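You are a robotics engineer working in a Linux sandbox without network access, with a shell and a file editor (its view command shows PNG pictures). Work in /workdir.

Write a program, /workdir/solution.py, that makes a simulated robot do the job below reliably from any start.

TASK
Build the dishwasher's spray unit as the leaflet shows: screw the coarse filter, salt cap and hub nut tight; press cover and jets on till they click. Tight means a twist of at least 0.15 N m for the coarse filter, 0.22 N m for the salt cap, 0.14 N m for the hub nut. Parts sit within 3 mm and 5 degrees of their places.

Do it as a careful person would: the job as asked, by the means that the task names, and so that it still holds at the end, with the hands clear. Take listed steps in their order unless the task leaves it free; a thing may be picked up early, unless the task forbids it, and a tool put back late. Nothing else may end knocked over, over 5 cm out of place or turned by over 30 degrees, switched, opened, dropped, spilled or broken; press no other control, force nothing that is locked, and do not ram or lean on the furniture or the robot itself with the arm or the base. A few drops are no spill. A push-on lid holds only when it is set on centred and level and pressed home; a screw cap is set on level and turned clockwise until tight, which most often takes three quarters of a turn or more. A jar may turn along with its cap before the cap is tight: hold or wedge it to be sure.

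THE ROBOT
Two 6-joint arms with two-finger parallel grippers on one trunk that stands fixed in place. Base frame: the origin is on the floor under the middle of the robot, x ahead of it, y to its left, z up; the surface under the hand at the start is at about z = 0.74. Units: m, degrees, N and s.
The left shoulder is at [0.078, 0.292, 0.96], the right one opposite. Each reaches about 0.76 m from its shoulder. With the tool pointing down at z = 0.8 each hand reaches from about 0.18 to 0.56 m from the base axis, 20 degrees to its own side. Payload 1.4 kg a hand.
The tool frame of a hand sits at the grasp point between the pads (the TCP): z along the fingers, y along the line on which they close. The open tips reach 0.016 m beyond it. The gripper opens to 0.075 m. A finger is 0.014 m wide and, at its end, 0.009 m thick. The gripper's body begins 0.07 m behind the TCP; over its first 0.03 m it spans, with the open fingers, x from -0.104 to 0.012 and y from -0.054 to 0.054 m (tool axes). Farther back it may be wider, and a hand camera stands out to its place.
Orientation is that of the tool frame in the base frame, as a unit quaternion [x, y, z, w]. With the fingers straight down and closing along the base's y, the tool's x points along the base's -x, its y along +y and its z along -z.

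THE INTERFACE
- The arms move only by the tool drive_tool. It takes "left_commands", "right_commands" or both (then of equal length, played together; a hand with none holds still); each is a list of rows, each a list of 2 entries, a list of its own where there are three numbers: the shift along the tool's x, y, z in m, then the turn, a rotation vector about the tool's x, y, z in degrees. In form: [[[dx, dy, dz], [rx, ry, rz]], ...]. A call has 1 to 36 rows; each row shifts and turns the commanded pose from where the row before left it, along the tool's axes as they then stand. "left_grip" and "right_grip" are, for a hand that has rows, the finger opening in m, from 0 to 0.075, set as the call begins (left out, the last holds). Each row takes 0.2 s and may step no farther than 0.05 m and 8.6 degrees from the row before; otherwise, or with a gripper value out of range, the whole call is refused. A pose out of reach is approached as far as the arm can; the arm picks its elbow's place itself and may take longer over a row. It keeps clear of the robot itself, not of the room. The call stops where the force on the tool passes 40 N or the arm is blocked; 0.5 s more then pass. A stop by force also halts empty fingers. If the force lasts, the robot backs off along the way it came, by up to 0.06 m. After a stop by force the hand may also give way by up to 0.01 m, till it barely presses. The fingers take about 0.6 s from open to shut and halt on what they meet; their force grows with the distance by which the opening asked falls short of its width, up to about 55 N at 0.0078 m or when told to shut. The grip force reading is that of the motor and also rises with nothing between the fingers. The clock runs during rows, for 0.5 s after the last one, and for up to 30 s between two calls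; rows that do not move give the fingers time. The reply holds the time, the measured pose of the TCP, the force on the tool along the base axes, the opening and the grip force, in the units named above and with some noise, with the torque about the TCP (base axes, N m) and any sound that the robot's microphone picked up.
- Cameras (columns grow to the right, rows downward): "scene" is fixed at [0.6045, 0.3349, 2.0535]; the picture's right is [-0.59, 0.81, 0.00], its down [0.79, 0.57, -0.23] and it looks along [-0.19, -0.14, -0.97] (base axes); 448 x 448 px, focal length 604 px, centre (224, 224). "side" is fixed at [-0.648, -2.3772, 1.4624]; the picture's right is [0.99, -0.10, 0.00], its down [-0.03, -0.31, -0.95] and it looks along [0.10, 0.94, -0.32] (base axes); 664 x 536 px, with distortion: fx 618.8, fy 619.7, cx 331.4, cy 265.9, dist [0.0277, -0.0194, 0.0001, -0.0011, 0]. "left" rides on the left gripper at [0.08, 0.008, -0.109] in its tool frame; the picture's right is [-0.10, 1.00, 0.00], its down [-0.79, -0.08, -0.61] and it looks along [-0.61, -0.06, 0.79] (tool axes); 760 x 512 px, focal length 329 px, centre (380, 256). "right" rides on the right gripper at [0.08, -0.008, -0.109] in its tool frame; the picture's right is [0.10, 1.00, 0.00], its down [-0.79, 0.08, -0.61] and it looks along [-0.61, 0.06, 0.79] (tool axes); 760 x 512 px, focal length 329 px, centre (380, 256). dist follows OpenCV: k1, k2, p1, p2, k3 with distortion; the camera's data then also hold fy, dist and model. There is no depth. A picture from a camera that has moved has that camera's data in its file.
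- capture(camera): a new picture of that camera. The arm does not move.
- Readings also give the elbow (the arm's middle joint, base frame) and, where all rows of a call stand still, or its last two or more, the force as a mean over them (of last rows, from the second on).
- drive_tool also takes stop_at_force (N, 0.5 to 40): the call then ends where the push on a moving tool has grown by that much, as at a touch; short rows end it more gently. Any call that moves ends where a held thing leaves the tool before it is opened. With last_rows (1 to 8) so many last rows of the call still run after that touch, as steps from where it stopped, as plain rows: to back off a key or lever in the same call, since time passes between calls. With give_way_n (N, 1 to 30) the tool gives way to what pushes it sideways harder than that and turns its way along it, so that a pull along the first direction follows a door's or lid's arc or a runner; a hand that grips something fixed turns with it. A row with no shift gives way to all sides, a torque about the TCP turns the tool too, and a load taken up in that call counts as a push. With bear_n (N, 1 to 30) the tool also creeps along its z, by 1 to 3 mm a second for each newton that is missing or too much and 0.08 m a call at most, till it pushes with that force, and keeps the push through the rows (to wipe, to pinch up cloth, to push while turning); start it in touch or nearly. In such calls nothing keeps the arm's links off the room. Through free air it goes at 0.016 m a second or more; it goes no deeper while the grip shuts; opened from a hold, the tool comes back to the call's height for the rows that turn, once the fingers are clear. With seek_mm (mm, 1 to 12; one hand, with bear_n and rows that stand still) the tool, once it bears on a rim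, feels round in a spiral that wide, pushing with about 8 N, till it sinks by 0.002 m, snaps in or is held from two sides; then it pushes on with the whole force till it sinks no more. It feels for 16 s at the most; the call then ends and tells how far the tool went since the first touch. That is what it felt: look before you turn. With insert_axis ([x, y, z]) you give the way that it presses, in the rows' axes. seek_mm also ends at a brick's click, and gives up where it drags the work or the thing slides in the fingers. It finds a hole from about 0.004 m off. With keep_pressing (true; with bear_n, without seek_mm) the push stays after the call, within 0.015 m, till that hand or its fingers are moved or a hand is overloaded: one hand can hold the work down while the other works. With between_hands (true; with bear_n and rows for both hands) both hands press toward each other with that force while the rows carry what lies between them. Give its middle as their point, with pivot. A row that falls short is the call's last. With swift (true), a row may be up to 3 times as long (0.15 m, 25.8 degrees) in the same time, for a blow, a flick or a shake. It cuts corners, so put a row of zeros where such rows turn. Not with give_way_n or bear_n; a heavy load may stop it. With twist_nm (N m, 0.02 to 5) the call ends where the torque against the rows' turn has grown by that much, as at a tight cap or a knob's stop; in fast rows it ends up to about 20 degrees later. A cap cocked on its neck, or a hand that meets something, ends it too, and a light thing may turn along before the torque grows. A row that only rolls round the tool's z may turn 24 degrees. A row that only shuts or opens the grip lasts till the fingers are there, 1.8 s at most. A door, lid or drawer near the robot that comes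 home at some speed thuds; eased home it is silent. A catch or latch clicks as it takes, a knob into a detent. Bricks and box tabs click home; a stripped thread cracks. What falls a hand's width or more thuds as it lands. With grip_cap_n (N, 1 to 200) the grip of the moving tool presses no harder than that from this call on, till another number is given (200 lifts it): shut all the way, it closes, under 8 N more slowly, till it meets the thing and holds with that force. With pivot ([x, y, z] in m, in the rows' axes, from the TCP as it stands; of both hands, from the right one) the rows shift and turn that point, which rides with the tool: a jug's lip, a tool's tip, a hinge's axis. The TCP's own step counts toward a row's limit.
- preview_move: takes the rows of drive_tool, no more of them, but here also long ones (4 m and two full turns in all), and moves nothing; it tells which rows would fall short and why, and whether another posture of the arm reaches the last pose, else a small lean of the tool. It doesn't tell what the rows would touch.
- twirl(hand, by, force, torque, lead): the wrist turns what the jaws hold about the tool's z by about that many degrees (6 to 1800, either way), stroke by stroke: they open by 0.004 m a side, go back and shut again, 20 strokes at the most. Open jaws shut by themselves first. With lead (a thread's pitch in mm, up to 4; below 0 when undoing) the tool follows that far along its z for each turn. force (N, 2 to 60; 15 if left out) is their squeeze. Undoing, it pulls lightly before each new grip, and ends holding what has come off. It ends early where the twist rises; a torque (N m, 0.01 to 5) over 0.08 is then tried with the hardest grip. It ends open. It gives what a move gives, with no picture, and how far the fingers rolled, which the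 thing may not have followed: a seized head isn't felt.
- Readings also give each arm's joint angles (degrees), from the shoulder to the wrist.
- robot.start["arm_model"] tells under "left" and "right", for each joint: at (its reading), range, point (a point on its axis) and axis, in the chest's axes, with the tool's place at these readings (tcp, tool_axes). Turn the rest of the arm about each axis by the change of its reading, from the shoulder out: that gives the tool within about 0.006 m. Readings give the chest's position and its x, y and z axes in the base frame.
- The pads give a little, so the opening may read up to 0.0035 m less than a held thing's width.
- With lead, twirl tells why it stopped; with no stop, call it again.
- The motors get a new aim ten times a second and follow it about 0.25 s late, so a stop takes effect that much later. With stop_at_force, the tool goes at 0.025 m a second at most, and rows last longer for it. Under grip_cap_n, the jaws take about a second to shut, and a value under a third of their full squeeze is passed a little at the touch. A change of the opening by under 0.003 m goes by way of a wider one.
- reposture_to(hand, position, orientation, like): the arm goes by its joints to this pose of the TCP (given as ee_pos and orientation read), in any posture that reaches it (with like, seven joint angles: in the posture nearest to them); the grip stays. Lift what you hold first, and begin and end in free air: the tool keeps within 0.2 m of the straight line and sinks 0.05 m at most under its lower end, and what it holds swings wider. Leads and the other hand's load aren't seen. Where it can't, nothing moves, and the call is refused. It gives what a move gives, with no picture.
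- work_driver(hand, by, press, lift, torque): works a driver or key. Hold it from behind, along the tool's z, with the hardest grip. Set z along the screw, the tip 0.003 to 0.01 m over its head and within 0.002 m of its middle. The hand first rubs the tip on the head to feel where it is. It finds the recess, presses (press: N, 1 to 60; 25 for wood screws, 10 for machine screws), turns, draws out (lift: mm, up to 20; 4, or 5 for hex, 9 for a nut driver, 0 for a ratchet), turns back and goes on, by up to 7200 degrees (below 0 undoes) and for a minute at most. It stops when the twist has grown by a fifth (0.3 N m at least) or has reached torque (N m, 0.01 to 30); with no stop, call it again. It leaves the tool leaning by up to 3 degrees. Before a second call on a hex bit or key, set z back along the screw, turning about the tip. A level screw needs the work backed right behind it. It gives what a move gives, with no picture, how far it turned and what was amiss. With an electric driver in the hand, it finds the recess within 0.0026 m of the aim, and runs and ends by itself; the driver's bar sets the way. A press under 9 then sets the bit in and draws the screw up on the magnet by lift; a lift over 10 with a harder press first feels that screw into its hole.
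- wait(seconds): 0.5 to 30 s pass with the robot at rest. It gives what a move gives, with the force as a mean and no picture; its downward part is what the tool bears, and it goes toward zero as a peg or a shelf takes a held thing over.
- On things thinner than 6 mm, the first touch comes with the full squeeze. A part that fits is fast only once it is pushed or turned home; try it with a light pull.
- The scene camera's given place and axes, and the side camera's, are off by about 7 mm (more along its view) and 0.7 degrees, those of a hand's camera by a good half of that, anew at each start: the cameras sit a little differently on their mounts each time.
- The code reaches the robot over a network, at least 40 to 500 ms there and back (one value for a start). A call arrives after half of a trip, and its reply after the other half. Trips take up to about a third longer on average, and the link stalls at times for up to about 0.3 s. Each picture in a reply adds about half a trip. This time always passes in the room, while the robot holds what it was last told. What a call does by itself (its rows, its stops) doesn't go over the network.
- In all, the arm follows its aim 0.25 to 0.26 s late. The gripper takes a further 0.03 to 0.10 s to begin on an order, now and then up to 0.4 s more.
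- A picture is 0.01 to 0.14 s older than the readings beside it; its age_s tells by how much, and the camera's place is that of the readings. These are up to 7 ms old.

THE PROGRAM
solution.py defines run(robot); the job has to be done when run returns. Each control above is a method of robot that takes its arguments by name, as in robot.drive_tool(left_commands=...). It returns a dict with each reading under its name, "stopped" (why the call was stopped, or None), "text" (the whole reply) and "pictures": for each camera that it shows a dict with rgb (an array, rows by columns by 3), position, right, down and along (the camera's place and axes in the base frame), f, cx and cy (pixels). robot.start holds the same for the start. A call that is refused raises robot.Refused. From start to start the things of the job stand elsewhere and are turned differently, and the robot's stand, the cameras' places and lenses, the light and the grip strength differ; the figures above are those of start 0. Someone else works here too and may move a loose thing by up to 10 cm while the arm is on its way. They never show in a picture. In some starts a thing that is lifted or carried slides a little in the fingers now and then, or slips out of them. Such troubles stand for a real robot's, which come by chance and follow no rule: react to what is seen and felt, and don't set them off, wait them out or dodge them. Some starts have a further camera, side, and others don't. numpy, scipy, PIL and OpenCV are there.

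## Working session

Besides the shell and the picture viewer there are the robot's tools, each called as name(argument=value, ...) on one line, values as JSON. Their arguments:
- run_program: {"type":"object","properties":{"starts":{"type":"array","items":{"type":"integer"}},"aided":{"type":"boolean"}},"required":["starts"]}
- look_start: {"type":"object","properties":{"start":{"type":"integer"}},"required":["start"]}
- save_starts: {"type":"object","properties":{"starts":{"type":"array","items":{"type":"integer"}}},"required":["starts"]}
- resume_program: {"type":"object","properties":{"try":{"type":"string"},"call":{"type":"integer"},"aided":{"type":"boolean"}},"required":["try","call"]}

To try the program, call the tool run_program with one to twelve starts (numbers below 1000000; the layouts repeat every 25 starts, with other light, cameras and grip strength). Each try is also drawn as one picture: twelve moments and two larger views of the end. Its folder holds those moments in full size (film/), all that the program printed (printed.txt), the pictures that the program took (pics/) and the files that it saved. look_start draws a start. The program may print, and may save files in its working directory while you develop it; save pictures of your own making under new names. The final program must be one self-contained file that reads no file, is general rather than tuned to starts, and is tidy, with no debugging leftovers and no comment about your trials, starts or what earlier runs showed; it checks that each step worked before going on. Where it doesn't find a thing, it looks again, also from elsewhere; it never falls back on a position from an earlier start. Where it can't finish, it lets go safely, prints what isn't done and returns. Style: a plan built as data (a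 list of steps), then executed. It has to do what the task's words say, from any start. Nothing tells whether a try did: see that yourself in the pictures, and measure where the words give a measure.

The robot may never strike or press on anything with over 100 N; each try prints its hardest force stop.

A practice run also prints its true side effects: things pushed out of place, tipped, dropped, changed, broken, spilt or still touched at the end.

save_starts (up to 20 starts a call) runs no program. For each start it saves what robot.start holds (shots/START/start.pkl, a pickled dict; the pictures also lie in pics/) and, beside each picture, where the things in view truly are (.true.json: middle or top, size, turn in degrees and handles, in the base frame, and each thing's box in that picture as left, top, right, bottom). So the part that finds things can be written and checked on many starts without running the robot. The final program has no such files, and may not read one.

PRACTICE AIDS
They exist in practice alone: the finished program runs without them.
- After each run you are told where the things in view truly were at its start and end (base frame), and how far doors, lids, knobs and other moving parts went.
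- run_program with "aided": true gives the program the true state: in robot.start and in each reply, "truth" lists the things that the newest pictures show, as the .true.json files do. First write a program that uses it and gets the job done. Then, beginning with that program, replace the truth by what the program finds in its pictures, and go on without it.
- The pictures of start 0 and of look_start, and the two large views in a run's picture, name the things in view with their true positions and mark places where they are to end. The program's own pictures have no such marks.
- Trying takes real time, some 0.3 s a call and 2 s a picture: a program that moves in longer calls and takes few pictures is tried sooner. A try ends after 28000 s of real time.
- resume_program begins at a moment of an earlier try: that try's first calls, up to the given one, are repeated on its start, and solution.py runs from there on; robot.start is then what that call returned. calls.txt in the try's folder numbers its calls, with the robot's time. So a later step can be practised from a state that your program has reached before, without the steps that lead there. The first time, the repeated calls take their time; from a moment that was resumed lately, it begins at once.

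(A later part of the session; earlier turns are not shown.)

```bash
cd /workdir; cat src/skills.py
```

```text
# ---------------------------------------------------------------- choosing how to carry a part

@dataclass
class Carry:
    """One arm takes a part from where it lies (turned as in source) to a target, holding it so."""
    cost: float
    arm: Arm
    grip: Grip
    hold: np.ndarray
    bite: np.ndarray = None   # how the fingers first meet the part
    swing: float = 0          # by how much the hand can turn it at the target
    source: np.ndarray = None
    target: np.ndarray = None


NO_CARRY = Carry(NEVER, None, None, None)


def holds(arms, grips, tilts, swings=(0,), stiffness=0.0):
    """All ways to hold a part, the plainest first."""
    found = [Carry(max(abs(tilt) / 5, stiffness * tilt ** 2) + grip.risk + (swings[0] - swing) / 40,
                   arm, grip, hold_for(grip, yaw, tilt), hold_for(grip, yaw, tilt, grip.roll), swing)
             for grip in grips for tilt in tilts for yaw in grip.yaws or (0,) for swing in swings for arm in arms]
    return sorted(found, key=lambda carry: carry.cost)


def taking(carry, part, things):
    """The carry with the best way to pick the part up from among the other things."""
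    sources = part.pose[None] if carry.grip.yaws else part.pose @ YAWS
    costs = pick_costs(carry.arm, part.kind, sources, carry.grip, carry.bite, things + [(part.kind.shape, part.pose)])
    for tool in part.shunned:
        costs += 8 * (np.linalg.norm(difference(sources @ carry.bite, tool) * np.repeat((20, 3), 3), axis=1) < 1)
    return replace(carry, cost=carry.cost + costs.min(), source=sources[costs.argmin()])


def leaving(carry, targets, rise, things):
    """The carry with the best of these places to bring the part down on."""
    costs = place_costs(carry.arm, targets, carry.grip, carry.hold, rise, things, carry.swing)
    return replace(carry, cost=carry.cost + costs.min(), target=targets[costs.argmin()])


def cheapest(carries, complete, count=1, most=NEVER):
    """The cheapest possible ones of some carries, given in the order of their own cost, once each is completed."""
    found = []
    for carry in carries:
        if carry.cost > (found[count - 1].cost if len(found) >= count else most):
            break
        found = sorted(found + [done for done in [complete(carry)] if done.cost < most], key=lambda done: done.cost)
    return found[:count]


def ease_of(arms, part, things):
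    """The cost of the best way to pick a part up at all."""
    return (cheapest(holds(arms, part.kind.fetch_grips, TILTS), lambda carry: taking(carry, part, things)) or [NO_CARRY])[0].cost


def fetches_of(arms, part, things):
    """The best ways to pick a part up with each hand at each tilt, since a tilted hand reaches farther."""
    groups = [holds([arm], part.kind.fetch_grips, (tilt,)) for arm in arms for tilt in TILTS]
    found = [cheapest(group, lambda carry: taking(carry, part, things), 3 if part.kind.period else 1, 60) for group in groups]
    return sorted(sum(found, []), key=lambda carry: carry.cost)


def relay(part, fetches, mounts, things, later):
    """The best of the fetches, with a free place on the bench from which one of the mounts can take the part among the later things."""
    nearest = BENCH_EDGE + min(part.kind.radius, 0.03) + 0.012
    spots = pose(np.stack(np.meshgrid(np.arange(nearest, 0.26, 0.02), np.arange(-0.36, 0.37, 0.02), 0), -1).reshape(-1, 3))
    places = spots[:, None] @ YAWS[::2 if part.kind.radius > 0.05 else 3]
    room = np.array([gaps(turns, part.kind.spheres, things, -1).min(1) for turns in np.swapaxes(places, 0, 1)[:None if part.kind.radius > 0.05 else 1]]).T
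    places, room = places[room.max(1) > 0.007], room[room.max(1) > 0.007]
    crowding = 5 * (1 - room / 0.04) + 1500 * np.maximum(0.012 - room, 0) + NEVER * (room < 0.007)
    best = NO_CARRY
    varied = {(mount.arm, round(heading(mount.hold)) % 360, mount.hold[2, 2] > -0.9): mount for mount in reversed(mounts)}
    mounts = [(mount, strain(mount.arm, places @ mount.hold)) for mount in sorted(varied.values(), key=lambda mount: mount.cost) if len(places)]
    for fetch, (mount, strains) in product(fetches, mounts):
        def total(leave, take, crowding):
            leave, take = (costs.reshape(len(crowding), -1) for costs in (leave, take))
            return fetch.cost + mount.cost + crowding + leave + (take if mount.grip.yaws else take.min(1, keepdims=True))
        if fetch.cost + mount.cost > best.cost - 2:
            continue
        bounds = total(strain(fetch.arm, places @ fetch.hold), strains, crowding).min(1)
        for rows in np.array_split(np.argsort(bounds), len(bounds) // 8 + 1):
            if bounds[rows[0]] > best.cost - 4:
                break
            near = places[rows].reshape(-1, 4, 4)
            costs = total(place_costs(fetch.arm, near, fetch.grip, fetch.hold, 0.04, things),
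                          pick_costs(mount.arm, part.kind, near, mount.grip, mount.hold, later), crowding[rows])
            if costs.min() < best.cost:
                best = replace(fetch, cost=costs.min(), target=near[costs.argmin()])
    return best


def choose(arms, part, mounts, things, fresh):
    """How to bring a part to one of the mounts, or else to a place from where that is easier. Also whether it is the former."""
    if not mounts:
        raise Failure("no hand can reach its place")
    direct = (cheapest(mounts, lambda carry: taking(carry, part, things)) or [NO_CARRY])[0]
    if direct.cost < mounts[0].cost + 8:
        return direct, True
    fetches = fetches_of(arms, part, things)
    fetch = relay(part, fetches, mounts, things, things)
    if fresh and fetches and fetches[0].cost > 6 and min(direct.cost, fetch.cost) > mounts[0].cost + fetches[0].cost + 14:
        nearer = relay(part, fetches, holds(arms, part.kind.grips[:1], (0,)), things, things)
        fetch = nearer if nearer.cost + 10 < fetch.cost else fetch
    if min(direct.cost, fetch.cost) >= NEVER:
        raise Failure("no hand can bring it to its place")
    return (direct, True) if direct.cost < fetch.cost + 4 else (fetch, False)


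def trailing(path, part):
    """Where a part stands after a cup has drawn it along these points."""
    return pose((path[-1] - (CUP_BORE - part.kind.radius) * unit(path[-1] - path[-2])) * (1, 1, 0))


def rakings(arms, cup, part, things, later):
    """The ways to set a cup over a part and draw it out to where a hand can take it. Their targets are the cup's whole path."""
    play = CUP_BORE - part.kind.radius
    rim = np.c_[cup.kind.shape.edges[::3, :3] + SKIM * Z, np.zeros(len(cup.kind.shape.edges[::3]))]
    body = np.vstack([rim, (0, 0, 0.004, part.kind.radius)])
    ways = turned(YAWS[:, :3, :3], X)

    def room(points):
        clear = gaps(pose(points.reshape(-1, 3)), body, things, -1).min(1)
        return np.minimum(clear, points.reshape(-1, 3)[:, 0] - BENCH_EDGE - 0.012).reshape(points.shape[:-1])

    grid = np.stack(np.meshgrid(*[np.arange(-0.026, 0.0261, 0.001)] * 2, 0), -1).reshape(-1, 3)
    drops, starts = part.pose[:3, 3] + np.array([unit(grid) * np.minimum(np.linalg.norm(grid, axis=1), play - 0.0015)[:, None], grid])
    first = np.minimum(np.minimum(room(drops), room(starts)), 0.006) - 0.03 * np.linalg.norm(grid, axis=1)
    drops, starts, first = (values[np.argsort(-first)[:600:3]] for values in (drops, starts, first))
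    bends = starts[:, None, None] + ways[::5, None] * np.arange(0.015, 0.26, 0.015)[:, None]
    least = np.minimum(np.minimum.accumulate(np.array([room(points) for points in bends]), 2), first[:, None, None])
    way, length = np.nonzero(least.max(0) > 0.001)
    start = least.argmax(0)[way, length]
    ends = bends[start, way, length][:, None, None] + ways[::5, None] * np.array([[0.025], [0.05]])
    then = np.minimum(np.minimum.accumulate(room(ends), 2), least[start, way, length][:, None, None])
    bend, ends = np.nonzero(then > 0.001)[0], ends[then > 0.001]
    paths = np.stack([drops[start][bend], starts[start][bend], bends[start, way, length][bend], ends], 1)
    costs = 20 * np.linalg.norm(np.diff(paths, axis=1), axis=2).sum(1) - 600 * then[then > 0.001] - 100 * room(ends)
    tried = []
    for path in paths[np.argsort(costs)]:
        end = trailing(path, part)
        if len(tried) < 90 and all(np.linalg.norm(end[:3, 3] - other) > 0.015 for other in tried):
            tried.append(end[:3, 3])
            if cheapest(holds(arms, part.kind.grips, (0, -7, 14, -14, 21, 34)), lambda carry: taking(carry, Part(part.kind, end), later), most=10):
                stops = np.array([*path, path[0] + 0.11 * Z, path[0] + 0.05 * Z, *np.linspace(path[1], path[2], 4)[1:3]]) + SKIM * Z
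                places = pose(stops, YAWS[::2, None, :3, :3])

                def along(carry):
                    costs = cost_of(carry.arm, places @ carry.hold, carry.grip.opening, things)
                    return replace(carry, cost=carry.cost + costs.min(), target=places[costs.argmin(), :4])
                found = cheapest(holds(arms, cup.kind.grips, TILTS), along, 8, most=20)
                if found:
                    return found
    return []


# ---------------------------------------------------------------- gripping and setting down

SQUEEZE = 35   # N


class Hands(Workplace):
    """Gripping, carrying and setting down."""

    def hover(self, part, carry):
        """Brings the hand to just before a part, as wide open as there is room for."""
        tool = part.pose @ carry.bite @ pose(-HOVER * Z)
        roomy = gaps(tool[None], hand_spheres(OPEN), self.scene.things()).min() > 0.008
        self.travel(carry.arm, tool, OPEN if roomy else carry.grip.opening)

    def locate(self, part, carry):
        """Looks at a loose part and its neighbours from near by, and leaves the hand before it."""
        arm, view, before = carry.arm, None, part.pose
        if screened(part.pose @ carry.bite @ pose(-HOVER * Z) @ arm.mount(), part.kind, part.pose, self.scene.things(part)) > 0.25:
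            view = self.facing(arm, part.pose[:3, 3], 0.13, range(0, 360, 15), part)
        self.hover(part, carry) if view is None else self.travel(arm, view)
        picture = self.picture(arm, self.look(arm))
        part.pose = self.scene.recognise(picture, part, before, 0.25)[0]
        if part.pose is None or np.linalg.norm(part.pose[:3, 3] - before[:3, 3]) > 0.008:
            self.scene.update(picture)
            raise Failure("it is not where it was")
        note("located", part.kind.name, mm(part.pose, before))
        snap("at", picture, [(part.kind.shape, part.pose)], 1, (130, 30, 630, 380))
        if view is not None:
            self.hover(part, carry)

    def close_on(self, part, carry):
        """Goes down along the fingers and grips a part."""
        arm, grip, goal = carry.arm, carry.grip, part.pose @ carry.bite
        above = (part.kind.face - grip.height + 0.006) / -goal[2, 2]
        for back, pace, force, tolerance in (0.05, 0.012, 20, 0.0015), (above, 0.012, 15, 0.001), (0, 0.005, 10, 0.0006):
            if not arm.approach(goal @ pose(-back * Z), pace, force, tolerance, grip.opening) and back < 0.05:
                note("blocked", back, mm(arm.tool, goal), mm(arm.tool), arm.force)
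                raise Failure("the fingers met something beside it")
        note("down", mm(arm.tool, goal))
        arm.grip = grip
        arm.call([STILL], 0, grip_cap_n=SQUEEZE)
        note("shut", arm.width, arm.reply[arm.hand + "_gripper_force"], mm(arm.tool, goal))
        if not arm.gripping:
            arm.call([STILL], grip.opening)
            raise Failure("the fingers did not close on it")
        off = apply(inverse(arm.tool), apply(part.pose, (*grip.xy, grip.height)))[1]
        arm.part, arm.hold = part, carry.hold @ inverse(goal) @ arm.tool @ pose(off * Y)

    def pick(self, part, carry):
        arm, part.pose = carry.arm, carry.source
        note("=====", part.kind.name, "%.1f" % carry.cost, arm.hand, carry.grip, "tilt %.0f" % np.degrees(np.arccos(-carry.hold[2, 2])), carry.swing, mm(carry.source), np.round(carry.target[..., :3, 3] * 1000))
        part.shunned += (part.pose @ carry.bite,)
        self.locate(part, carry)
        self.close_on(part, carry)
        part.pose, part.loose, part.shunned = None, False, ()
        shift = sidestep(arm, hand_spheres(arm.width), self.load(arm), self.scene.things())
        if shift.any():
            arm.go(shifted(arm.tool, shift + 0.003 * Z), 0.006, stop_at_force=12)
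        arm.go(shifted(arm.tool, 0.03 * Z), 0.008)
        note("lifted", arm.width, shift, said(arm.reply))
        self.check_grip(arm)

    def check_grip(self, arm):
        if not arm.gripping:
            raise Failure("it slipped from the fingers")

    def check_hold(self, arm):
        """Looks where the part sits in the fingers, also if it has slid. Returns the picture."""
        self.check_grip(arm)
        kind, picture = arm.part.kind, self.picture(arm, self.look(arm))
        near, far = (picture.fit(kind.shape, arm.held, reframed(spread(shift, turns), arm.tool[:3, :3]), reach=reach) for shift, turns, reach in (
            ((2, 0.6, 0.8), (0.5, 1, 1 * bool(kind.period)), 10), ((4, 1, 4), (1.5, 5, 3 * bool(kind.period)), 22)))
        fit = far if far.count > 1.15 * near.count + 2 else near
        note("in hand %.2f %d / %.2f %d" % (near.share, near.count, far.share, far.count), *(mm(inverse(arm.tool) @ f.pose, inverse(arm.hold)) for f in (near, far)))
        if fit.good(0.55):
            arm.hold = inverse(fit.pose) @ arm.tool
        snap("held", picture, [(kind.shape, arm.held)], 1, (130, 30, 630, 380))
        return picture

    def release(self, arm):
        """Opens the fingers and draws them back."""
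        arm.relax()
        arm.call([STILL], arm.grip.opening)
        arm.part = None
        arm.go(arm.tool @ pose(-0.02 * Z), 0.008)
        arm.go(shifted(arm.tool, 0.03 * Z), 0.015)

    def lay_aside(self, arm, target):
        part = arm.part
        self.travel(arm, shifted(target, 0.03 * Z) @ arm.hold)
        self.check_hold(arm)
        arm.go(shifted(target, 0.008 * Z) @ arm.hold, stop_at_force=12)
        arm.push(arm.held[2, 3], 6)
        note("aside", said(arm.reply), mm(arm.held, target))
        self.check_grip(arm)
        part.pose, part.loose = pose(arm.held[:3, 3] * (1, 1, 0), turn(Z, heading(arm.held))), True
        self.release(arm)

    def put_down(self, arm):
        """Lays the held part on any free place of the bench."""
        carry, things = Carry(0, arm, arm.grip, arm.hold), self.scene.things()
        spot = relay(arm.part, [carry], [carry], things, things).target
        if spot is None:
            raise Failure("there is no free place for it")
        self.lay_aside(arm, spot)

    def fetch(self, part, uses):
        """Takes a part in hand for one of the carries that uses() lists, by way of other places on the bench if need be."""
        for moves in range(4):
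            carry, direct = choose(self.arms, part, uses(), self.scene.things(part), not moves)
            self.pick(part, carry)
            if direct:
                return carry
            self.lay_aside(carry.arm, carry.target)
        raise Failure("no hand can bring it to its place")

    def rake(self, cup, part, uses):
        """Sets the cup over a part that the fingers cannot get at, draws it out and puts the cup back."""
        carry = self.fetch(cup, uses)
        arm, path = carry.arm, carry.target[:, :3, 3]
        self.travel(arm, shifted(carry.target[0], 0.11 * Z) @ arm.hold)
        self.check_hold(arm)
        points = [path[0] + 0.06 * Z, path[0] + 0.015 * Z, path[0], *np.linspace(path[1], path[2], int(np.linalg.norm(path[2] - path[1]) / 0.03) + 2), path[3]]
        for point in points:
            goal = pose(point, carry.target[0, :3, :3]) @ arm.hold
            there = arm.approach(goal, 0.005, 10, 0.001)
            note("rake", there, np.round(point * 1000), mm(arm.tool, goal), arm.force)
            self.check_grip(arm)
            if not there:
                raise Failure("the cup is held up")
        part.pose = trailing(path, part)
        arm.go(shifted(arm.tool, -0.004 * unit(path[3] - path[2])))
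        arm.go(shifted(arm.tool, 0.03 * Z), 0.006)
        self.put_down(arm)
```

```bash
cd /workdir; cat src/mount.py
```

```text
# ---------------------------------------------------------------- the plan

@dataclass(frozen=True)
class Step:
    """A part goes on a base, at a point of it. The heights are those of the part's foot in the base's frame."""
    action: str          # lay, press or screw a part; or make_room, or align
    part: str = ""
    xy: tuple = (0, 0)
    clear: float = 0.0   # above this nothing is in its way
    entry: float = 0.0   # here it meets the close fit
    seat: float = 0.0    # here it is home
    slack: float = 0.0   # it is surely in the fit when it is no higher than this over its seat
    yaws: tuple = ()
    torque: float = 0.0
    pitch: float = 0.0
    base: str = "tub"

    def __str__(self):
        return f"{self.action.replace('_', ' ')} {self.part or self.base}"


PLAN = [
    Step("lay", "drain valve", DRAIN, FLOOR, FLOOR, 0.041, 0.006),
    Step("press", "pump cover", DRAIN, 0.063, 0.063, 0.055, 0.006),
    Step("lay", "mesh plate", (0, 0.050), POST_TOP, SHOULDER, DECK, 0.0035, yaws=(-90,)),
    Step("make_room", base="on the bench"),
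    Step("lay", "fine filter", SUMP, 0.079, 0.079, 0.020, 0.012),
    Step("screw", "coarse filter", SUMP, 0.086, 0.086, 0.0455, 0.007, torque=0.15, pitch=0.004),
    Step("lay", "salt seal", NECK, NECK_TOP, NECK_TOP, DECK, 0.008),
    Step("screw", "salt cap", NECK, NECK_TOP, NECK_TOP, 0.080, 0.011, torque=0.22, pitch=0.003),
    Step("lay", "bearing washer", (0, 0), POST_TOP, POST_TOP, SHOULDER, 0.010),
    Step("lay", "spray arm", (0, 0), POST_TOP, POST_TOP, 0.104, 0.008, yaws=(90, -90)),
    Step("screw", "hub nut", (0, 0), POST_TOP, POST_TOP, 0.120, 0.013, torque=0.14, pitch=0.002),
    Step("align", base="spray arm"),
    *(Step("press", jet, (end * peg, 0), PEG_TOP, PEG_TOP, BLADE_TOP, 0.003, base="spray arm")
      for jet, peg in zip(("orange jet", "white jet"), PEGS) for end in (1, -1)),
    Step("align", base="spray arm")]
MOUNTS = [step for step in PLAN if step.part]


# ---------------------------------------------------------------- mounting

class Job(Hands):
    """Carries out the steps of the plan."""

    def __init__(self, robot):
        super().__init__(robot)
        self.placed = {}   # the part that sits in each step's fit

    def base(self, step):
        """The shape and pose of what a step's part goes on."""
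        if step.base == "tub":
            return TUB, pose()
        earlier = next(other for other in MOUNTS if other.part == step.base)
        return KINDS[step.base].shape, self.placed[earlier].pose if earlier in self.placed else self.seats(earlier)[0]

    def seats(self, step):
        turns = pose(rotation=turn(Z, np.array(step.yaws, float))) if step.yaws else YAWS
        return self.base(step)[1] @ pose((*step.xy, step.seat)) @ turns

    def around(self, step, part):
        """The things that will stand around a part when its step has come."""
        earlier = [other for other in MOUNTS[:MOUNTS.index(step)] if other.part != step.part and other not in self.placed]
        gone = [other for before in earlier for other in self.scene.named(before.part)]
        return self.scene.things(part, *gone) + [(KINDS[other.part].shape, self.seats(other)[0]) for other in earlier]

    def mounts(self, step, part, seats=None):
        """The ways in which a hand can hold a part to mount it, the best first."""
        seats, things = shifted(self.seats(step) if seats is None else seats, 0.003 * Z), self.around(step, part)
        swings = (0,) if not step.pitch else (195,) if part.kind.period else (195, 150, 110, 70)
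        carries = holds(self.arms, [grip for grip in part.kind.grips if grip.mounts], (0, 10) if step.pitch else (0, 10, -10, 20, 34, 43), swings, 1 / 55)
        return cheapest(carries, lambda carry: leaving(carry, seats, step.clear - step.seat + 0.012, things), 40)

    def make_room(self, _):
        """Moves each part now that would be hard to take by the time of its step."""
        cup = self.scene.named(CUP)[0]
        self.survey([part for part in self.scene.parts if part.loose])
        for step in {step.part: step for step in MOUNTS if step not in self.placed}.values():
            for part in (part for part in self.scene.named(step.part) if part.pose is not None):
                later = self.around(step, part)
                then = ease_of(self.arms, part, later)
                now = ease_of(self.arms, part, self.scene.things(part)) if then > 12 else then

                def uses():
                    return rakings(self.arms, cup, part, self.scene.things(part, cup), self.around(step, part))
                if now > 22 and part.kind.radius < 0.02 and cup.pose is not None and uses():
                    self.rake(cup, part, uses)
                elif now < then - 4:
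                    fetch = relay(part, fetches_of(self.arms, part, self.scene.things(part)), self.mounts(step, part), self.scene.things(part), later)
                    if fetch.arm:
                        self.pick(part, fetch)
                        self.lay_aside(fetch.arm, fetch.target)

    def refit(self, picture, step, others):
        """The pose of a step's base as this picture shows it, or None. Keeps track of the spray arm, which spins freely."""
        shape, at = self.base(step)
        doubt, others = spread(1, (0.3, 0.3, 0.2 if shape is TUB else 2)), [thing for thing in others if thing[0] is not shape]
        fit = picture.fit(shape, at, doubt, others, reach=4)
        if shape is not TUB and not fit.good(0.75, 40):
            starts = at @ pose(rotation=turn(Z, np.arange(-90, 90, 1.5)))
            start = max(starts, key=lambda at: picture.sweep(shape, at, 3, others)[0] * min(len(picture.edges(shape, at, others)[0]), 80))
            fit = picture.fit(shape, start, doubt, others, reach=4)
        note("base %.2f %d" % (fit.share, fit.count), mm(fit.pose, at))
        if not fit.good(0.7, 40):
            return at if shape is TUB else None
        if shape is not TUB:
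            self.scene.named(step.base)[0].pose = pose(at[:3, 3], turn(Z, heading(fit.pose)))
        return fit.pose

    def present(self, arm, step, spot):
        """Brings the held part to just over a spot of its base, by what the camera shows of both. Returns its seat."""
        for _ in range(3):
            over = shifted(self.base(step)[1] @ spot, (step.clear - step.seat + 0.012) * Z)
            self.travel(arm, over @ arm.hold)
            picture = self.check_hold(arm)
            base = self.refit(picture, step, self.scene.things() + [(arm.part.kind.shape, arm.held)])
            if base is not None and np.linalg.norm((base @ spot - arm.held)[:2, 3]) < 0.012:
                break
        else:
            raise Failure("its place is not to be seen")
        snap("over", picture, [(arm.part.kind.shape, arm.held), (self.base(step)[0], base)], 1, (130, 30, 630, 380))
        seat = base @ spot
        for height, tolerance in (step.clear, 0.002), (step.entry, 0.0004):
            arm.approach(shifted(seat, (height - step.seat + 0.0025) * Z) @ arm.hold, 0.005, 8, tolerance)
        note("presented", mm(arm.held, seat))
        return seat

    def feel(self, arm, goal):
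        """Bears lightly toward a pose a little way down, and circles till the hand sinks to it. Returns whether it has."""
        arm.go(goal, 0.003)
        for radius in 0.001, 0.0015, 0.002, 0.003, None:
            short = arm.tool[2, 3] - goal[2, 3]
            note("felt", radius, mm(arm.tool, goal), arm.force)
            if short < 0.0025 or not radius:
                return short < 0.0025
            circle = turned(turn(Z, np.arange(0, 721, 45.0)), radius * X)
            arm.follow(arm.aim(shifted(goal, np.vstack([circle, 0 * X]) + short * Z)))

    def lower(self, arm, step, seat):
        """Lowers the held part into its fit. Returns whether it went in."""
        def gap():
            return arm.held[2, 3] - seat[2, 3]
        depth = step.entry - step.seat
        if depth > step.slack + 0.005 and not self.feel(arm, shifted(seat, (depth - 0.006) * Z) @ arm.hold):
            return False
        for force in 8, 12, 12, 12:
            before = gap()
            arm.push(max(before, 0), force)
            note("lowered", force, said(arm.reply), mm(arm.held, seat), arm.force)
            self.check_grip(arm)
            if gap() < (0.002 if step.action == "lay" else step.slack) or before - gap() < 0.001 and gap() < step.slack:
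                return True
            if before - gap() < 0.001 and not self.feel(arm, shifted(seat, (gap() - 0.006) * Z) @ arm.hold):
                break
        return gap() < step.slack

    def press(self, arm):
        """Presses the held part on till it clicks."""
        for force in 15, 20, 25, 30:
            if not clicked(arm.sounds):
                arm.push(0.004, force)
                note("pressed", force, said(arm.reply), arm.force)
        return clicked(arm.sounds)

    def stroke(self, arm, degrees, pace, bear=0.0, **options):
        """Turns the held part clockwise, with the command that much lower. Returns how far, and whether it was stopped."""
        before, angles = heading(arm.tool), np.linspace(0, degrees, int(abs(degrees) / pace) + 2)[1:]
        tools = pose(arm.held[:3, 3], turn(Z, -angles)) @ pose(-arm.held[:3, 3]) @ arm.tool
        stopped = arm.follow(arm.aim(shifted(tools, -np.minimum(0.002 * np.arange(1, len(angles) + 1), bear)[:, None] * Z)), **options)
        self.check_grip(arm)
        return (before - heading(arm.tool) + 20) % 360 - 20, bool(stopped)

    def regrip(self, arm, degrees, foot):
        """Lets go of a part on its thread and takes it again with the hand turned back."""
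        arm.relax()
        held, lift = pose(foot, turn(Z, heading(arm.held))), 0.016 * bool(arm.part.kind.period) * Z
        arm.call([STILL], arm.grip.opening)
        ways = shifted(held, lift) @ pose(rotation=turn(Z, degrees * eased(degrees, 8)[:, 0])) @ arm.hold
        arm.go(shifted(held, lift) @ arm.hold, 0.008)
        arm.follow(arm.aim(ways))
        if lift.any():
            arm.settle(ways[-1], 0.001, 4)
            arm.go(shifted(ways[-1], -lift), 0.005, stop_at_force=8)
        arm.settle(shifted(ways[-1], -lift), 0.001, 4)
        arm.call([STILL], 0)
        self.check_grip(arm)

    def screw(self, arm, step, seat, swing):
        """Runs the held part down its thread in long strokes, and goes on in small steps till the twist is well over the one asked."""
        period, rise = arm.part.kind.period, np.clip(arm.held[2, 3] - seat[2, 3], 0, step.slack)
        done, total, snug, twists = 0.0, 0.0, False, []
        arm.call([STILL], 0, grip_cap_n=200)
        for _ in range(150):
            if done > swing - 12:
                self.regrip(arm, period or done, seat[:3, 3] + max(0.001, rise - step.pitch * total / 360) * Z)
                done -= period or done
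                note("regripped", arm.width, mm(arm.held, seat))
            if snug:
                went = self.stroke(arm, 2, 1.1)[0]
                twists.append(arm.twist)
                snug = len(twists) < 4 or max(twists[-2:]) > 0.13
            else:
                went, snug = self.stroke(arm, swing - done, 6, 0.005, twist_nm=0.12)
                snug, twists = snug or arm.twist > 0.2, []
            done, total = done + went, total + went
            note("turned %.0f" % total, snug, mm(arm.held, seat)[:3], arm.force, arm.reply[arm.hand + "_moment"], arm.sounds)
            if len(twists) > 1 and min(twists[-2:]) > step.torque + 0.17:
                return
            if total > 360 * (step.slack / step.pitch + 1):
                break
        raise Failure("it does not get tight")

    def sighted(self, picture, step, part):
        """Where a picture shows a part that was put in its fit, or None."""
        seat = inverse(self.base(step)[1]) @ part.pose
        base = self.refit(picture, step, self.scene.things())
        if base is None:
            return None
        part.pose = self.base(step)[1] @ seat
        doubt = spread((2, 2, 4 if step.pitch else 2), (1, 1, 3 * bool(part.kind.period)))
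        fit = picture.fit(part.kind.shape, base @ seat, doubt, self.scene.things(part), reach=12 if step.pitch else 6)
        note("mounted %.2f %d" % (fit.share, fit.count), mm(fit.pose, base @ seat))
        snap("done", picture, [(part.kind.shape, fit.pose), (self.base(step)[0], base)], 1, (130, 30, 630, 380))
        return self.base(step)[1] @ inverse(base) @ fit.pose if fit.good(0.45) else None

    def inspect(self, arm, step, part):
        """Where a part sits in its fit. If it shows neither from here nor from two other sides, it is taken for lost."""
        for yaws in None, range(0, 360, 15), range(-60, 61, 15):
            view = yaws and self.facing(arm, part.pose[:3, 3], 0.1 if yaws.start else 0.13, yaws, part)
            if view is not None:
                self.travel(arm, view)
            found = self.sighted(self.picture(arm, self.look(arm)), step, part)
            if found is not None:
                return found
        part.pose, part.loose = None, True
        del self.placed[step]
        raise Failure("it has not stayed in its place")

    def insert(self, step):
        """Fetches a part for a step and lowers it into its fit. Returns the carry and the part's seat."""
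        parts = [part for part in self.scene.named(step.part) if part.loose]
        self.survey(parts)
        parts = [part for part in parts if part.pose is not None]
        if not parts:
            raise Failure("it is nowhere to be seen")
        part = min(parts, key=lambda part: np.linalg.norm(part.pose[:3, 3] - self.seats(step)[0, :3, 3]))
        carry = self.fetch(part, lambda: self.mounts(step, part))
        arm, spot = carry.arm, inverse(self.base(step)[1]) @ shifted(carry.target, -0.003 * Z)
        for _ in range(4):
            seat = self.present(arm, step, spot)
            arm.sounds.clear()
            if self.lower(arm, step, seat) and (step.action != "press" or self.press(arm)):
                break
            arm.go(shifted(arm.tool, (step.clear - arm.held[2, 3] + self.base(step)[1][2, 3] + 0.016) * Z), 0.005)
        else:
            raise Failure("it does not go home")
        self.placed[step], part.pose = part, pose(apply(self.base(step)[1], (*step.xy, step.seat)), turn(Z, heading(seat)))
        return carry, seat

    def retake(self, step, part):
        """Grips a part again that sits on its thread. Returns the carry and the part's seat."""
        seat = part.pose
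        found = self.inspect(min(self.arms, key=lambda arm: arm.parked), step, part)
        carries = self.mounts(step, part, pose(seat[None, :3, 3], found[:3, :3]) if part.kind.period else None)
        if not carries:
            raise Failure("no hand can take it again")
        part.pose = pose((*seat[:2, 3], found[2, 3]), carries[0].target[:3, :3])
        try:
            self.hover(part, carries[0])
            self.close_on(part, carries[0])
        finally:
            part.pose = seat
        return carries[0], seat

    def mount(self, step):
        if step not in self.placed or step.pitch:
            carry, seat = self.retake(step, self.placed[step]) if step in self.placed else self.insert(step)
            try:
                if step.pitch:
                    self.screw(carry.arm, step, seat, carry.swing)
            finally:
                if step.pitch:
                    self.placed[step].pose[:3, :3] = turn(Z, heading(carry.arm.held))
                self.release(carry.arm)
        part = self.placed[step]
        found = self.inspect(min(self.arms, key=lambda arm: arm.parked), step, part)
        if found[2, 3] > part.pose[2, 3] + 0.004:
            raise Failure("it does not sit home")

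    def align(self, step):
        """Turns the spray arm on its post till it lies along the tub."""
        part = self.scene.named(step.base)[0]
        for _ in range(6):
            before, things = heading(part.pose), self.scene.things(part)
            carries = cheapest(holds(self.arms, part.kind.grips[:1], (0, 10, 20), (wrap(before - 90, 180),)), lambda carry: leaving(carry, part.pose[None], 0.05, things))
            if not carries:
                break
            arm = carries[0].arm
            self.hover(part, carries[0])
            if self.refit(self.picture(arm, self.look(arm)), step, self.scene.things()) is None:
                continue
            error = wrap(heading(part.pose) - 90, 180)
            note("align", error)
            if abs(error) < 1.5:
                return
            if abs(wrap(heading(part.pose) - before)) < 10:
                self.close_on(part, carries[0])
                self.stroke(arm, error, 3)
                arm.settle(pose(part.pose[:3, 3], turn(Z, heading(part.pose) - error)) @ arm.hold, 0.0005, 4)
                part.pose = pose(part.pose[:3, 3], turn(Z, heading(arm.held)))
                self.release(arm)
        raise Failure("it does not lie along the tub")

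    def recover(self, arm):
        """Frees a hand after a mishap."""
        arm.relax()
        part = arm.part
        if part in self.placed.values():
            self.release(arm)
        elif part and arm.gripping:
            arm.go(shifted(arm.tool, 0.06 * Z), 0.008, stop_at_force=15)
            self.put_down(arm)
        elif part:
            part.pose, part.loose, arm.part = None, True, None
        if arm.tool[2, 3] < 0.15:
            arm.go(arm.tool @ pose(-0.04 * Z), 0.01, stop_at_force=15)

    def do(self, step):
        """Carries out a step, and tries again after a mishap."""
        for left in reversed(range(6)):
            try:
                for arm in self.arms if left < 5 else ():
                    self.recover(arm)
                return self.mount(step) if step.part else getattr(self, step.action)(step)
            except Failure as failure:
                note("FAILURE", step, failure)
                if not left and step.action != "make_room":
                    raise

    def withdraw(self):
        """Sets down whatever the hands still hold and takes them clear of the work."""
        for action, arm in product((self.recover, self.park), self.arms):
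            try:
                action(arm)
            except (Failure, self.robot.Refused) as trouble:
                print(f"The {arm.hand} hand could not withdraw: {trouble}.")


def clicked(sounds):
    """Whether the last thing heard of a catch was that it took."""
    return [sound for sound in sounds if sound in ("snap", "click", "pop")][-1:] in (["snap"], ["click"])
```

```bash
cd /workdir; cat exp14.py; cat tmp/t.py; cat wp.py; cat wpa.sh; cat f.sh nt.sh mv.py pos.py ed.py; ls runs | tail -30; ls runs/034* | head -40; df -h /workdir /tmp
```

```text
def rel_of(arm, seat): return np.round((arm.held - seat)[:3, 3] @ np.c_[unit(arm.tool[:3, 0] * (1, 1, 0)), arm.tool[:3, 1], Z] * 1000, 1)

def lay_probe(w):
    w.survey(w.scene.parts, w.calibrate())
    for name in "drain valve", "salt seal":
        step = next(s for s in PLAN if s.part == name); part = w.scene.named(name)[0]
        for s in PLAN[:PLAN.index(step)]:
            if s.part: w.placed.setdefault(s, object())
        for tries in range(4):
            try: carry = w.fetch(part, lambda: w.mounts(step, part)); break
            except Failure as f:
                note("FAILURE", f)
                for a in w.arms: w.recover(a)
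                w.survey([part])
        arm = carry.arm; spot = shifted(carry.target, -0.003 * Z)
        for k in range(14):
            seat = w.present(arm, step, spot)
            ok = w.lower(arm, step, seat)
            note("RESULT", name, ok, rel_of(arm, seat))
            arm.go(shifted(arm.tool, (step.clear - arm.held[2, 3] + 0.016) * Z), 0.005)
        w.put_down(arm)

def jet_probe(w):
    w.survey(w.scene.parts, w.calibrate())
    for s in PLAN[:8]:
        if s.part: w.placed[s] = object()
    for step in PLAN[8:12]: w.do(step)
    spray = w.scene.named('spray arm')[0]
    st = PLAN[12]
    part = min(w.scene.named(st.part), key=lambda p: ease_of(w.arms, p, w.scene.things(p)))
    for tries in range(4):
        try: carry = w.fetch(part, lambda: w.mounts(st, part)); break
        except Failure as f:
            note("FAILURE", f)
            for a in w.arms: w.recover(a)
            w.survey([part])
    arm = carry.arm
    def see(base, seat, name=None):
        pic = w.picture(arm, w.look(arm)); others = [(arm.part.kind.shape, arm.held)] + w.scene.things(spray)[:1]
        fits = [pic.fit(spray.kind.shape, base @ pose(rotation=turn(Z, float(a))), spread(0.7, (2, 2, 2)), others, reach=8) for a in (0, -3, 3, -6, 6)]
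        sp = max(fits, key=lambda f: f.count)
        peg = apply(sp.pose, (*st.xy, st.seat)); axes = np.c_[unit(arm.tool[:3, 0] * (1, 1, 0)), arm.tool[:3, 1], Z] * 1000
        if name: snap(name, pic, [(arm.part.kind.shape, arm.held), (spray.kind.shape, sp.pose)], 2, (280, 130, 480, 280))
        return '<%.2f yaw %.1f peg%s jet%s>' % (sp.share, wrap(heading(sp.pose) - heading(base)), np.round((peg - seat[:3, 3]) @ axes, 1), rel_of(arm, seat))
    for k in range(24):
        variant = k % 4
        base = w.base(st)[1]
        seats = shifted(w.seats(st), .003 * Z)
        costs = place_costs(arm, seats, arm.grip, arm.hold, .017, w.scene.things())
        rel = np.array([angle_about(Z, base[:3, 0], s[:3, 0]) for s in seats])
        costs += np.abs(wrap(np.abs(wrap(rel, 180)) - (90, 45)[k // 4 % 2])) / 5
        spot = inverse(base) @ shifted(seats[costs.argmin()], -0.003 * Z)
        for _ in range(3):
            w.travel(arm, shifted(w.base(st)[1] @ spot, 0.02 * Z) @ arm.hold)
            picture = w.check_hold(arm)
            base = w.refit(picture, st, w.scene.things() + [(arm.part.kind.shape, arm.held)])
            if base is not None and np.linalg.norm((base @ spot - arm.held)[:2, 3]) < 0.005: break
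        if base is None: note('nobase'); continue
        seat = base @ spot
        def at(h): return shifted(seat, (5 + h) / 1000 * Z) @ arm.hold
        arm.approach(at(9), 0.005, 8, 0.0004); arm.sounds.clear()
        log = [see(base, seat)]
        if variant == 0:
            for h in 5, 3, 1, -1, -3, -5:
                arm.go(shifted(arm.tool, (at(h)[2, 3] - arm.tool[2, 3]) * Z), 0.002); log.append(see(base, seat, 'step'))
        if variant == 2: arm.follow(arm.aim(np.array([at(3), at(-4), at(-10)]))); log.append(rel_of(arm, seat))
        if variant == 3:
            arm.go(at(-4), 0.002); log.append(see(base, seat, 'slow'))
            arm.call([STILL] * 3, bear_n=15, seek_mm=4, insert_axis=(-arm.tool[2, :3]).tolist()); log.append(rel_of(arm, seat))
        elif not clicked(arm.sounds):
            arm.push(max(0, arm.held[2, 3] - seat[2, 3]) + 0.006, 15); log.append(rel_of(arm, seat))
        first = clicked(arm.sounds)
        if not first:
            log.append(see(base, seat, 'miss'))
            arm.push(0.004, 22); second = clicked(arm.sounds); log.append('P22 %s %s' % (second, rel_of(arm, seat)))
            if not second:
                arm.call([STILL] * 3, bear_n=18, seek_mm=5, insert_axis=(-arm.tool[2, :3]).tolist()); log.append('seek %s %s' % (clicked(arm.sounds), rel_of(arm, seat)))
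        arm.relax()
        note('TRIAL', variant, 'rel %.0f' % rel[costs.argmin()], 'FIRST' if first else 'LATER' if clicked(arm.sounds) else 'MISS', *log)
        for _ in range(8):
            arm.call([[(arm.tool[:3, :3].T @ (8 / 3000 * Z)).tolist(), [0, 0, 0]]] * 3)
            if rel_of(arm, seat)[2] > 14: break
        arm.leaning = np.sign(arm.aim(shifted(arm.tool, .01 * Z)) - arm.aim(arm.tool))
        if not arm.gripping or rel_of(arm, seat)[2] < 8: note('lost'); return

_full = run
def run(robot):
    x = robot.start["left_ee_pos"]
    for probe, places in (jet_probe, JETS), (lay_probe, LAYS):
        if any(np.allclose(x, y, atol=0.001) for y in places):
            try: return probe(Job(Counting(robot, robot.start)))
            except Failure as f: return print('probe failed', f)
    _full(robot)
JETS = [[0.3049, 0.1357, 1.0162], [0.2675, 0.452, 1.0149], [0.279, 0.4362, 1.0156], [0.2551, 0.0974, 1.016], [0.2641, 0.0727, 1.0161], [0.271, 0.0396, 1.0159]]
LAYS = [[0.2788, 0.1839, 1.0158], [0.2628, 0.0755, 1.0158], [0.2659, 0.0654, 1.0161], [0.2661, 0.0599, 1.0165]]
from an8 import *
def note(*a): pass
import dev; dev.note=note
SEED=int(os.environ.get('SEED',0))
def job(s):
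    r=R(); r.start=pickle.load(open(f'shots/{s}/start.pkl','rb')); tub,parts=layout(s)
    if tub is None: tub=pose((.41,.185,.74),turn(Z,float(TUB19)))
    w=Job(r); w.calibration.place=np.r_[tub[:2,3],heading(tub)]
    rng=np.random.default_rng(s*100+SEED)
    for a in w.arms: a.calibrate(rng.normal(size=len(Arm.DOUBT))*Arm.DOUBT*(SEED>0),tub)
    S=w.scene=Scene(inverse(tub))
    for n,T in parts:
        free=[p for p in S.named(n) if p.pose is None]
        if free: free[0].pose=inverse(tub)@T
    return w
TUB19=-0.4
def draw_top(w,title='',sc=700,tools=()):
    tub=w.calibration.tub; im=np.full((int(.55*sc),int(1.1*sc),3),235,np.uint8)
    def px(P): return np.c_[(.55-P[...,1].ravel())*sc,(.65-P[...,0].ravel())*sc]
    cv2.rectangle(im,tuple(np.int32(px(np.array([.168,.43,0]))[0])),tuple(np.int32(px(np.array([0,-.43,0]))[0])),(90,90,90),-1)
    for shape,at in w.scene.things():
        if shape is TRUNK: continue
        T=tub@at; col=(0,0,0)
        for p in w.scene.parts:
            if p.pose is at: col={'orange jet':(0,120,255),'drain valve':(0,0,255),'salt cap':(0,160,0),'hub nut':(255,0,0),'fine filter':(255,120,0),'white jet':(200,0,200),'pump cover':(200,0,200)}.get(p.kind.name,(80,80,80))
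        for lo,hi in shape.boxes:
            P=apply(T,[(lo[0],lo[1],0),(hi[0],lo[1],0),(hi[0],hi[1],0),(lo[0],hi[1],0)]); cv2.polylines(im,[np.int32(px(P))],True,col,1,cv2.LINE_AA)
        for x,y,_,r,lo,hi in shape.tubes: cv2.circle(im,tuple(np.int32(px(apply(T,(x,y,0)))[0])),int(r*sc+.5),col,1 if r>.017 else -1,cv2.LINE_AA)
    return cv2.putText(im,title,(4,18),0,.6,(0,0,200),2)
def tag(c,direct,step=None): return '%s%.0f'%(c.arm.hand[0].upper() if direct else c.arm.hand[0],c.cost)+('r%d'%c.grip.roll if c.grip.roll else '')+('t%.0f'%np.degrees(np.arccos(-c.hold[2,2])) if c.hold[2,2]>-.9 or c.swing and c.hold[2,2]>-.99 else '')+('s%d'%c.swing if 0<c.swing<195 else '')+('P' if c.grip in BLADE_GRIPS else '')+('W' if c.grip.width==.038 else '')+('a%d'%(c.grip.xy[0]*1000) if c.grip.xy[0] and not c.grip.yaws else '')+('h' if c.grip.risk in(5,8,10,19,11,13,22) and not c.grip.yaws and c.grip.height>.008 else '')
def pk(w,part,c): row.append('>'+part.kind.name.split()[0]+':'+tag(c,False)); c.arm.part=part
def la(w,arm,target): arm.part.pose=target; arm.part=None
def rk(w,cup,part,uses):
    c=w.fetch(cup,uses); c.arm.part=None; row.append('RAKE %s %s '%(np.round(part.pose[:2,3]*1000),np.round(c.target[:,:2,3]*1000).tolist())); part.pose=trailing(c.target[:,:3,3],part); cup.pose=None; c.arm.part,c.arm.grip,c.arm.hold=cup,c.grip,c.hold; w.put_down(c.arm)
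row=[]
Job.pick=pk; Job.lay_aside=la; Job.rake=rk; Job.survey=lambda *a:None
if __name__=='__main__':
  for s in map(int,sys.argv[1:]):
    w=job(s); row=[]; t=time.process_time()
    for p in w.scene.parts:
        if p.pose is None and p.kind.grips: p.pose=pose((.15,-.33,0))
    for step in PLAN:
        if step.action=='make_room': row.append('['); w.make_room(step); row.append(']')
        if not step.part: continue
        parts=[p for p in w.scene.named(step.part) if p.loose and p.pose is not None]
        part=min(parts,key=lambda part: np.linalg.norm(part.pose[:3,3]-w.seats(step)[0,:3,3]))
        try:
            c=w.fetch(part,lambda:w.mounts(step,part)); row.pop()
            if len(tag(c,True))>2: row.append(step.part.split()[0]+':'+tag(c,True))
        except Failure as f: row.append('FAIL '+step.part+str(np.round(part.pose[:2,3]*1000)))
        part.pose,part.loose,w.placed[step]=w.seats(step)[0],False,part
    print(s,'%.0fs'%(time.process_time()-t),' '.join(row),flush=True)
(python3 wp.py $(seq 0 12) > tmp/w0.txt 2>&1 &  python3 wp.py $(seq 13 24) > tmp/w1.txt 2>&1; wait); cat tmp/w0.txt tmp/w1.txt
f () 
{ 
    bash nt.sh $1 210 | awk -F'[][ ]' -v a=$2 -v b=$3 '$2>=a && $2<=b' | grep -v "^\[[0-9]* [0-9]*s\] \(down\|shut\|lifted\|located\|survey\|look\)" | sed 's/Grip(.*roll=\([-0-9]*\))/r\1/' | cut -c1-170
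}
g () 
{ 
    bash nt.sh $1 210 | awk -F'[][ ]' -v a=$2 -v b=$3 '$2>=a && $2<=b' | grep -v "^\[[0-9]* [0-9]*s\] \(survey\|look\)" | sed 's/Grip(.*roll=\([-0-9]*\))/r\1/' | cut -c1-170
}
#!/bin/bash
sed 's/stopped in row \([0-9]*\) ([a-z]* hand): the force on the tool changed by as much as was asked[^]"]*/F\1/g' /workdir/runs/$1/notes.txt | cut -c1-${2:-260}
import sys,glob,cv2,numpy as np
# mv.py RUN cols zoom call... : montage of dev pictures
run,c,z=sys.argv[1],int(sys.argv[2]),float(sys.argv[3]); fs=[f for k in sys.argv[4:] for f in sorted(glob.glob(f'/workdir/runs/{run}/v{int(k.split("_")[0]):04d}_{k.split("_")[1] if "_" in k else ""}*.jpg'))]
ims=[cv2.putText(cv2.resize(cv2.imread(f),None,fx=z,fy=z,interpolation=cv2.INTER_CUBIC),f.split('/')[-1][:-4],(4,16),0,.55,(0,255,255),1) for f in fs]
h=max(i.shape[0] for i in ims); w=max(i.shape[1] for i in ims); ims=[cv2.copyMakeBorder(i,0,h-i.shape[0],0,w-i.shape[1],0) for i in ims]
while len(ims)%c: ims.append(ims[0]*0)
cv2.imwrite('/workdir/tmp/a.png',np.vstack([np.hstack(ims[i:i+c]) for i in range(0,len(ims),c)]))
import pickle,sys
print(sys.argv[1],'=',[list(pickle.load(open(f'shots/{s}/start.pkl','rb'))['left_ee_pos']) for s in sys.argv[2:]])
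def sub(f,a,b,n=1):
    f=f if '/' in f or f.endswith('.py') else f'src/{f}.py'
    s=open(f).read(); assert a in s,(f,a); open(f,'w').write(s.replace(a,b) if n==0 else s.replace(a,b,n))
def between(f,a,b,new):
    f=f if '/' in f or f.endswith('.py') else f'src/{f}.py'
    s=open(f).read(); i=s.index(a); j=s.index(b,i) if b else len(s); open(f,'w').write(s[:i]+new+s[j:])
029_start19
030_start13
030_start14
031_start4
032_start10
032_start16
032_start21
032_start22
032_start3
032_start4
032_start5
032_start9
033_start16
033_start2
033_start21
033_start22
033_start24
033_start4
033_start5
033_start9
034_start0
034_start11
034_start13
034_start15
034_start18
034_start2
034_start21
034_start24
034_start7
034_start9
runs/034_start0:
calls.txt
film
film.png
look_0002.pkl
look_0004.pkl
look_0010.pkl
look_0013.pkl
look_0016.pkl
look_0020.pkl
look_0024.pkl
look_0028.pkl
look_0032.pkl
look_0037.pkl
look_0043.pkl
look_0051.pkl
look_0064.pkl
look_0083.pkl
look_0099.pkl
look_0115.pkl
look_0129.pkl
look_0148.pkl
look_0163.pkl
look_0175.pkl
look_0185.pkl
look_0194.pkl
look_0210.pkl
look_0221.pkl
look_0233.pkl
look_0243.pkl
look_0252.pkl
look_0270.pkl
look_0283.pkl
look_0292.pkl
look_0310.pkl
look_0321.pkl
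look_0338.pkl
look_0348.pkl
look_0368.pkl
look_0386.pkl
Filesystem      Size  Used Avail Use% Mounted on
/dev/vda        252G  2.8G   79G   4% /
/dev/vda        252G  2.8G   79G   4% /
```

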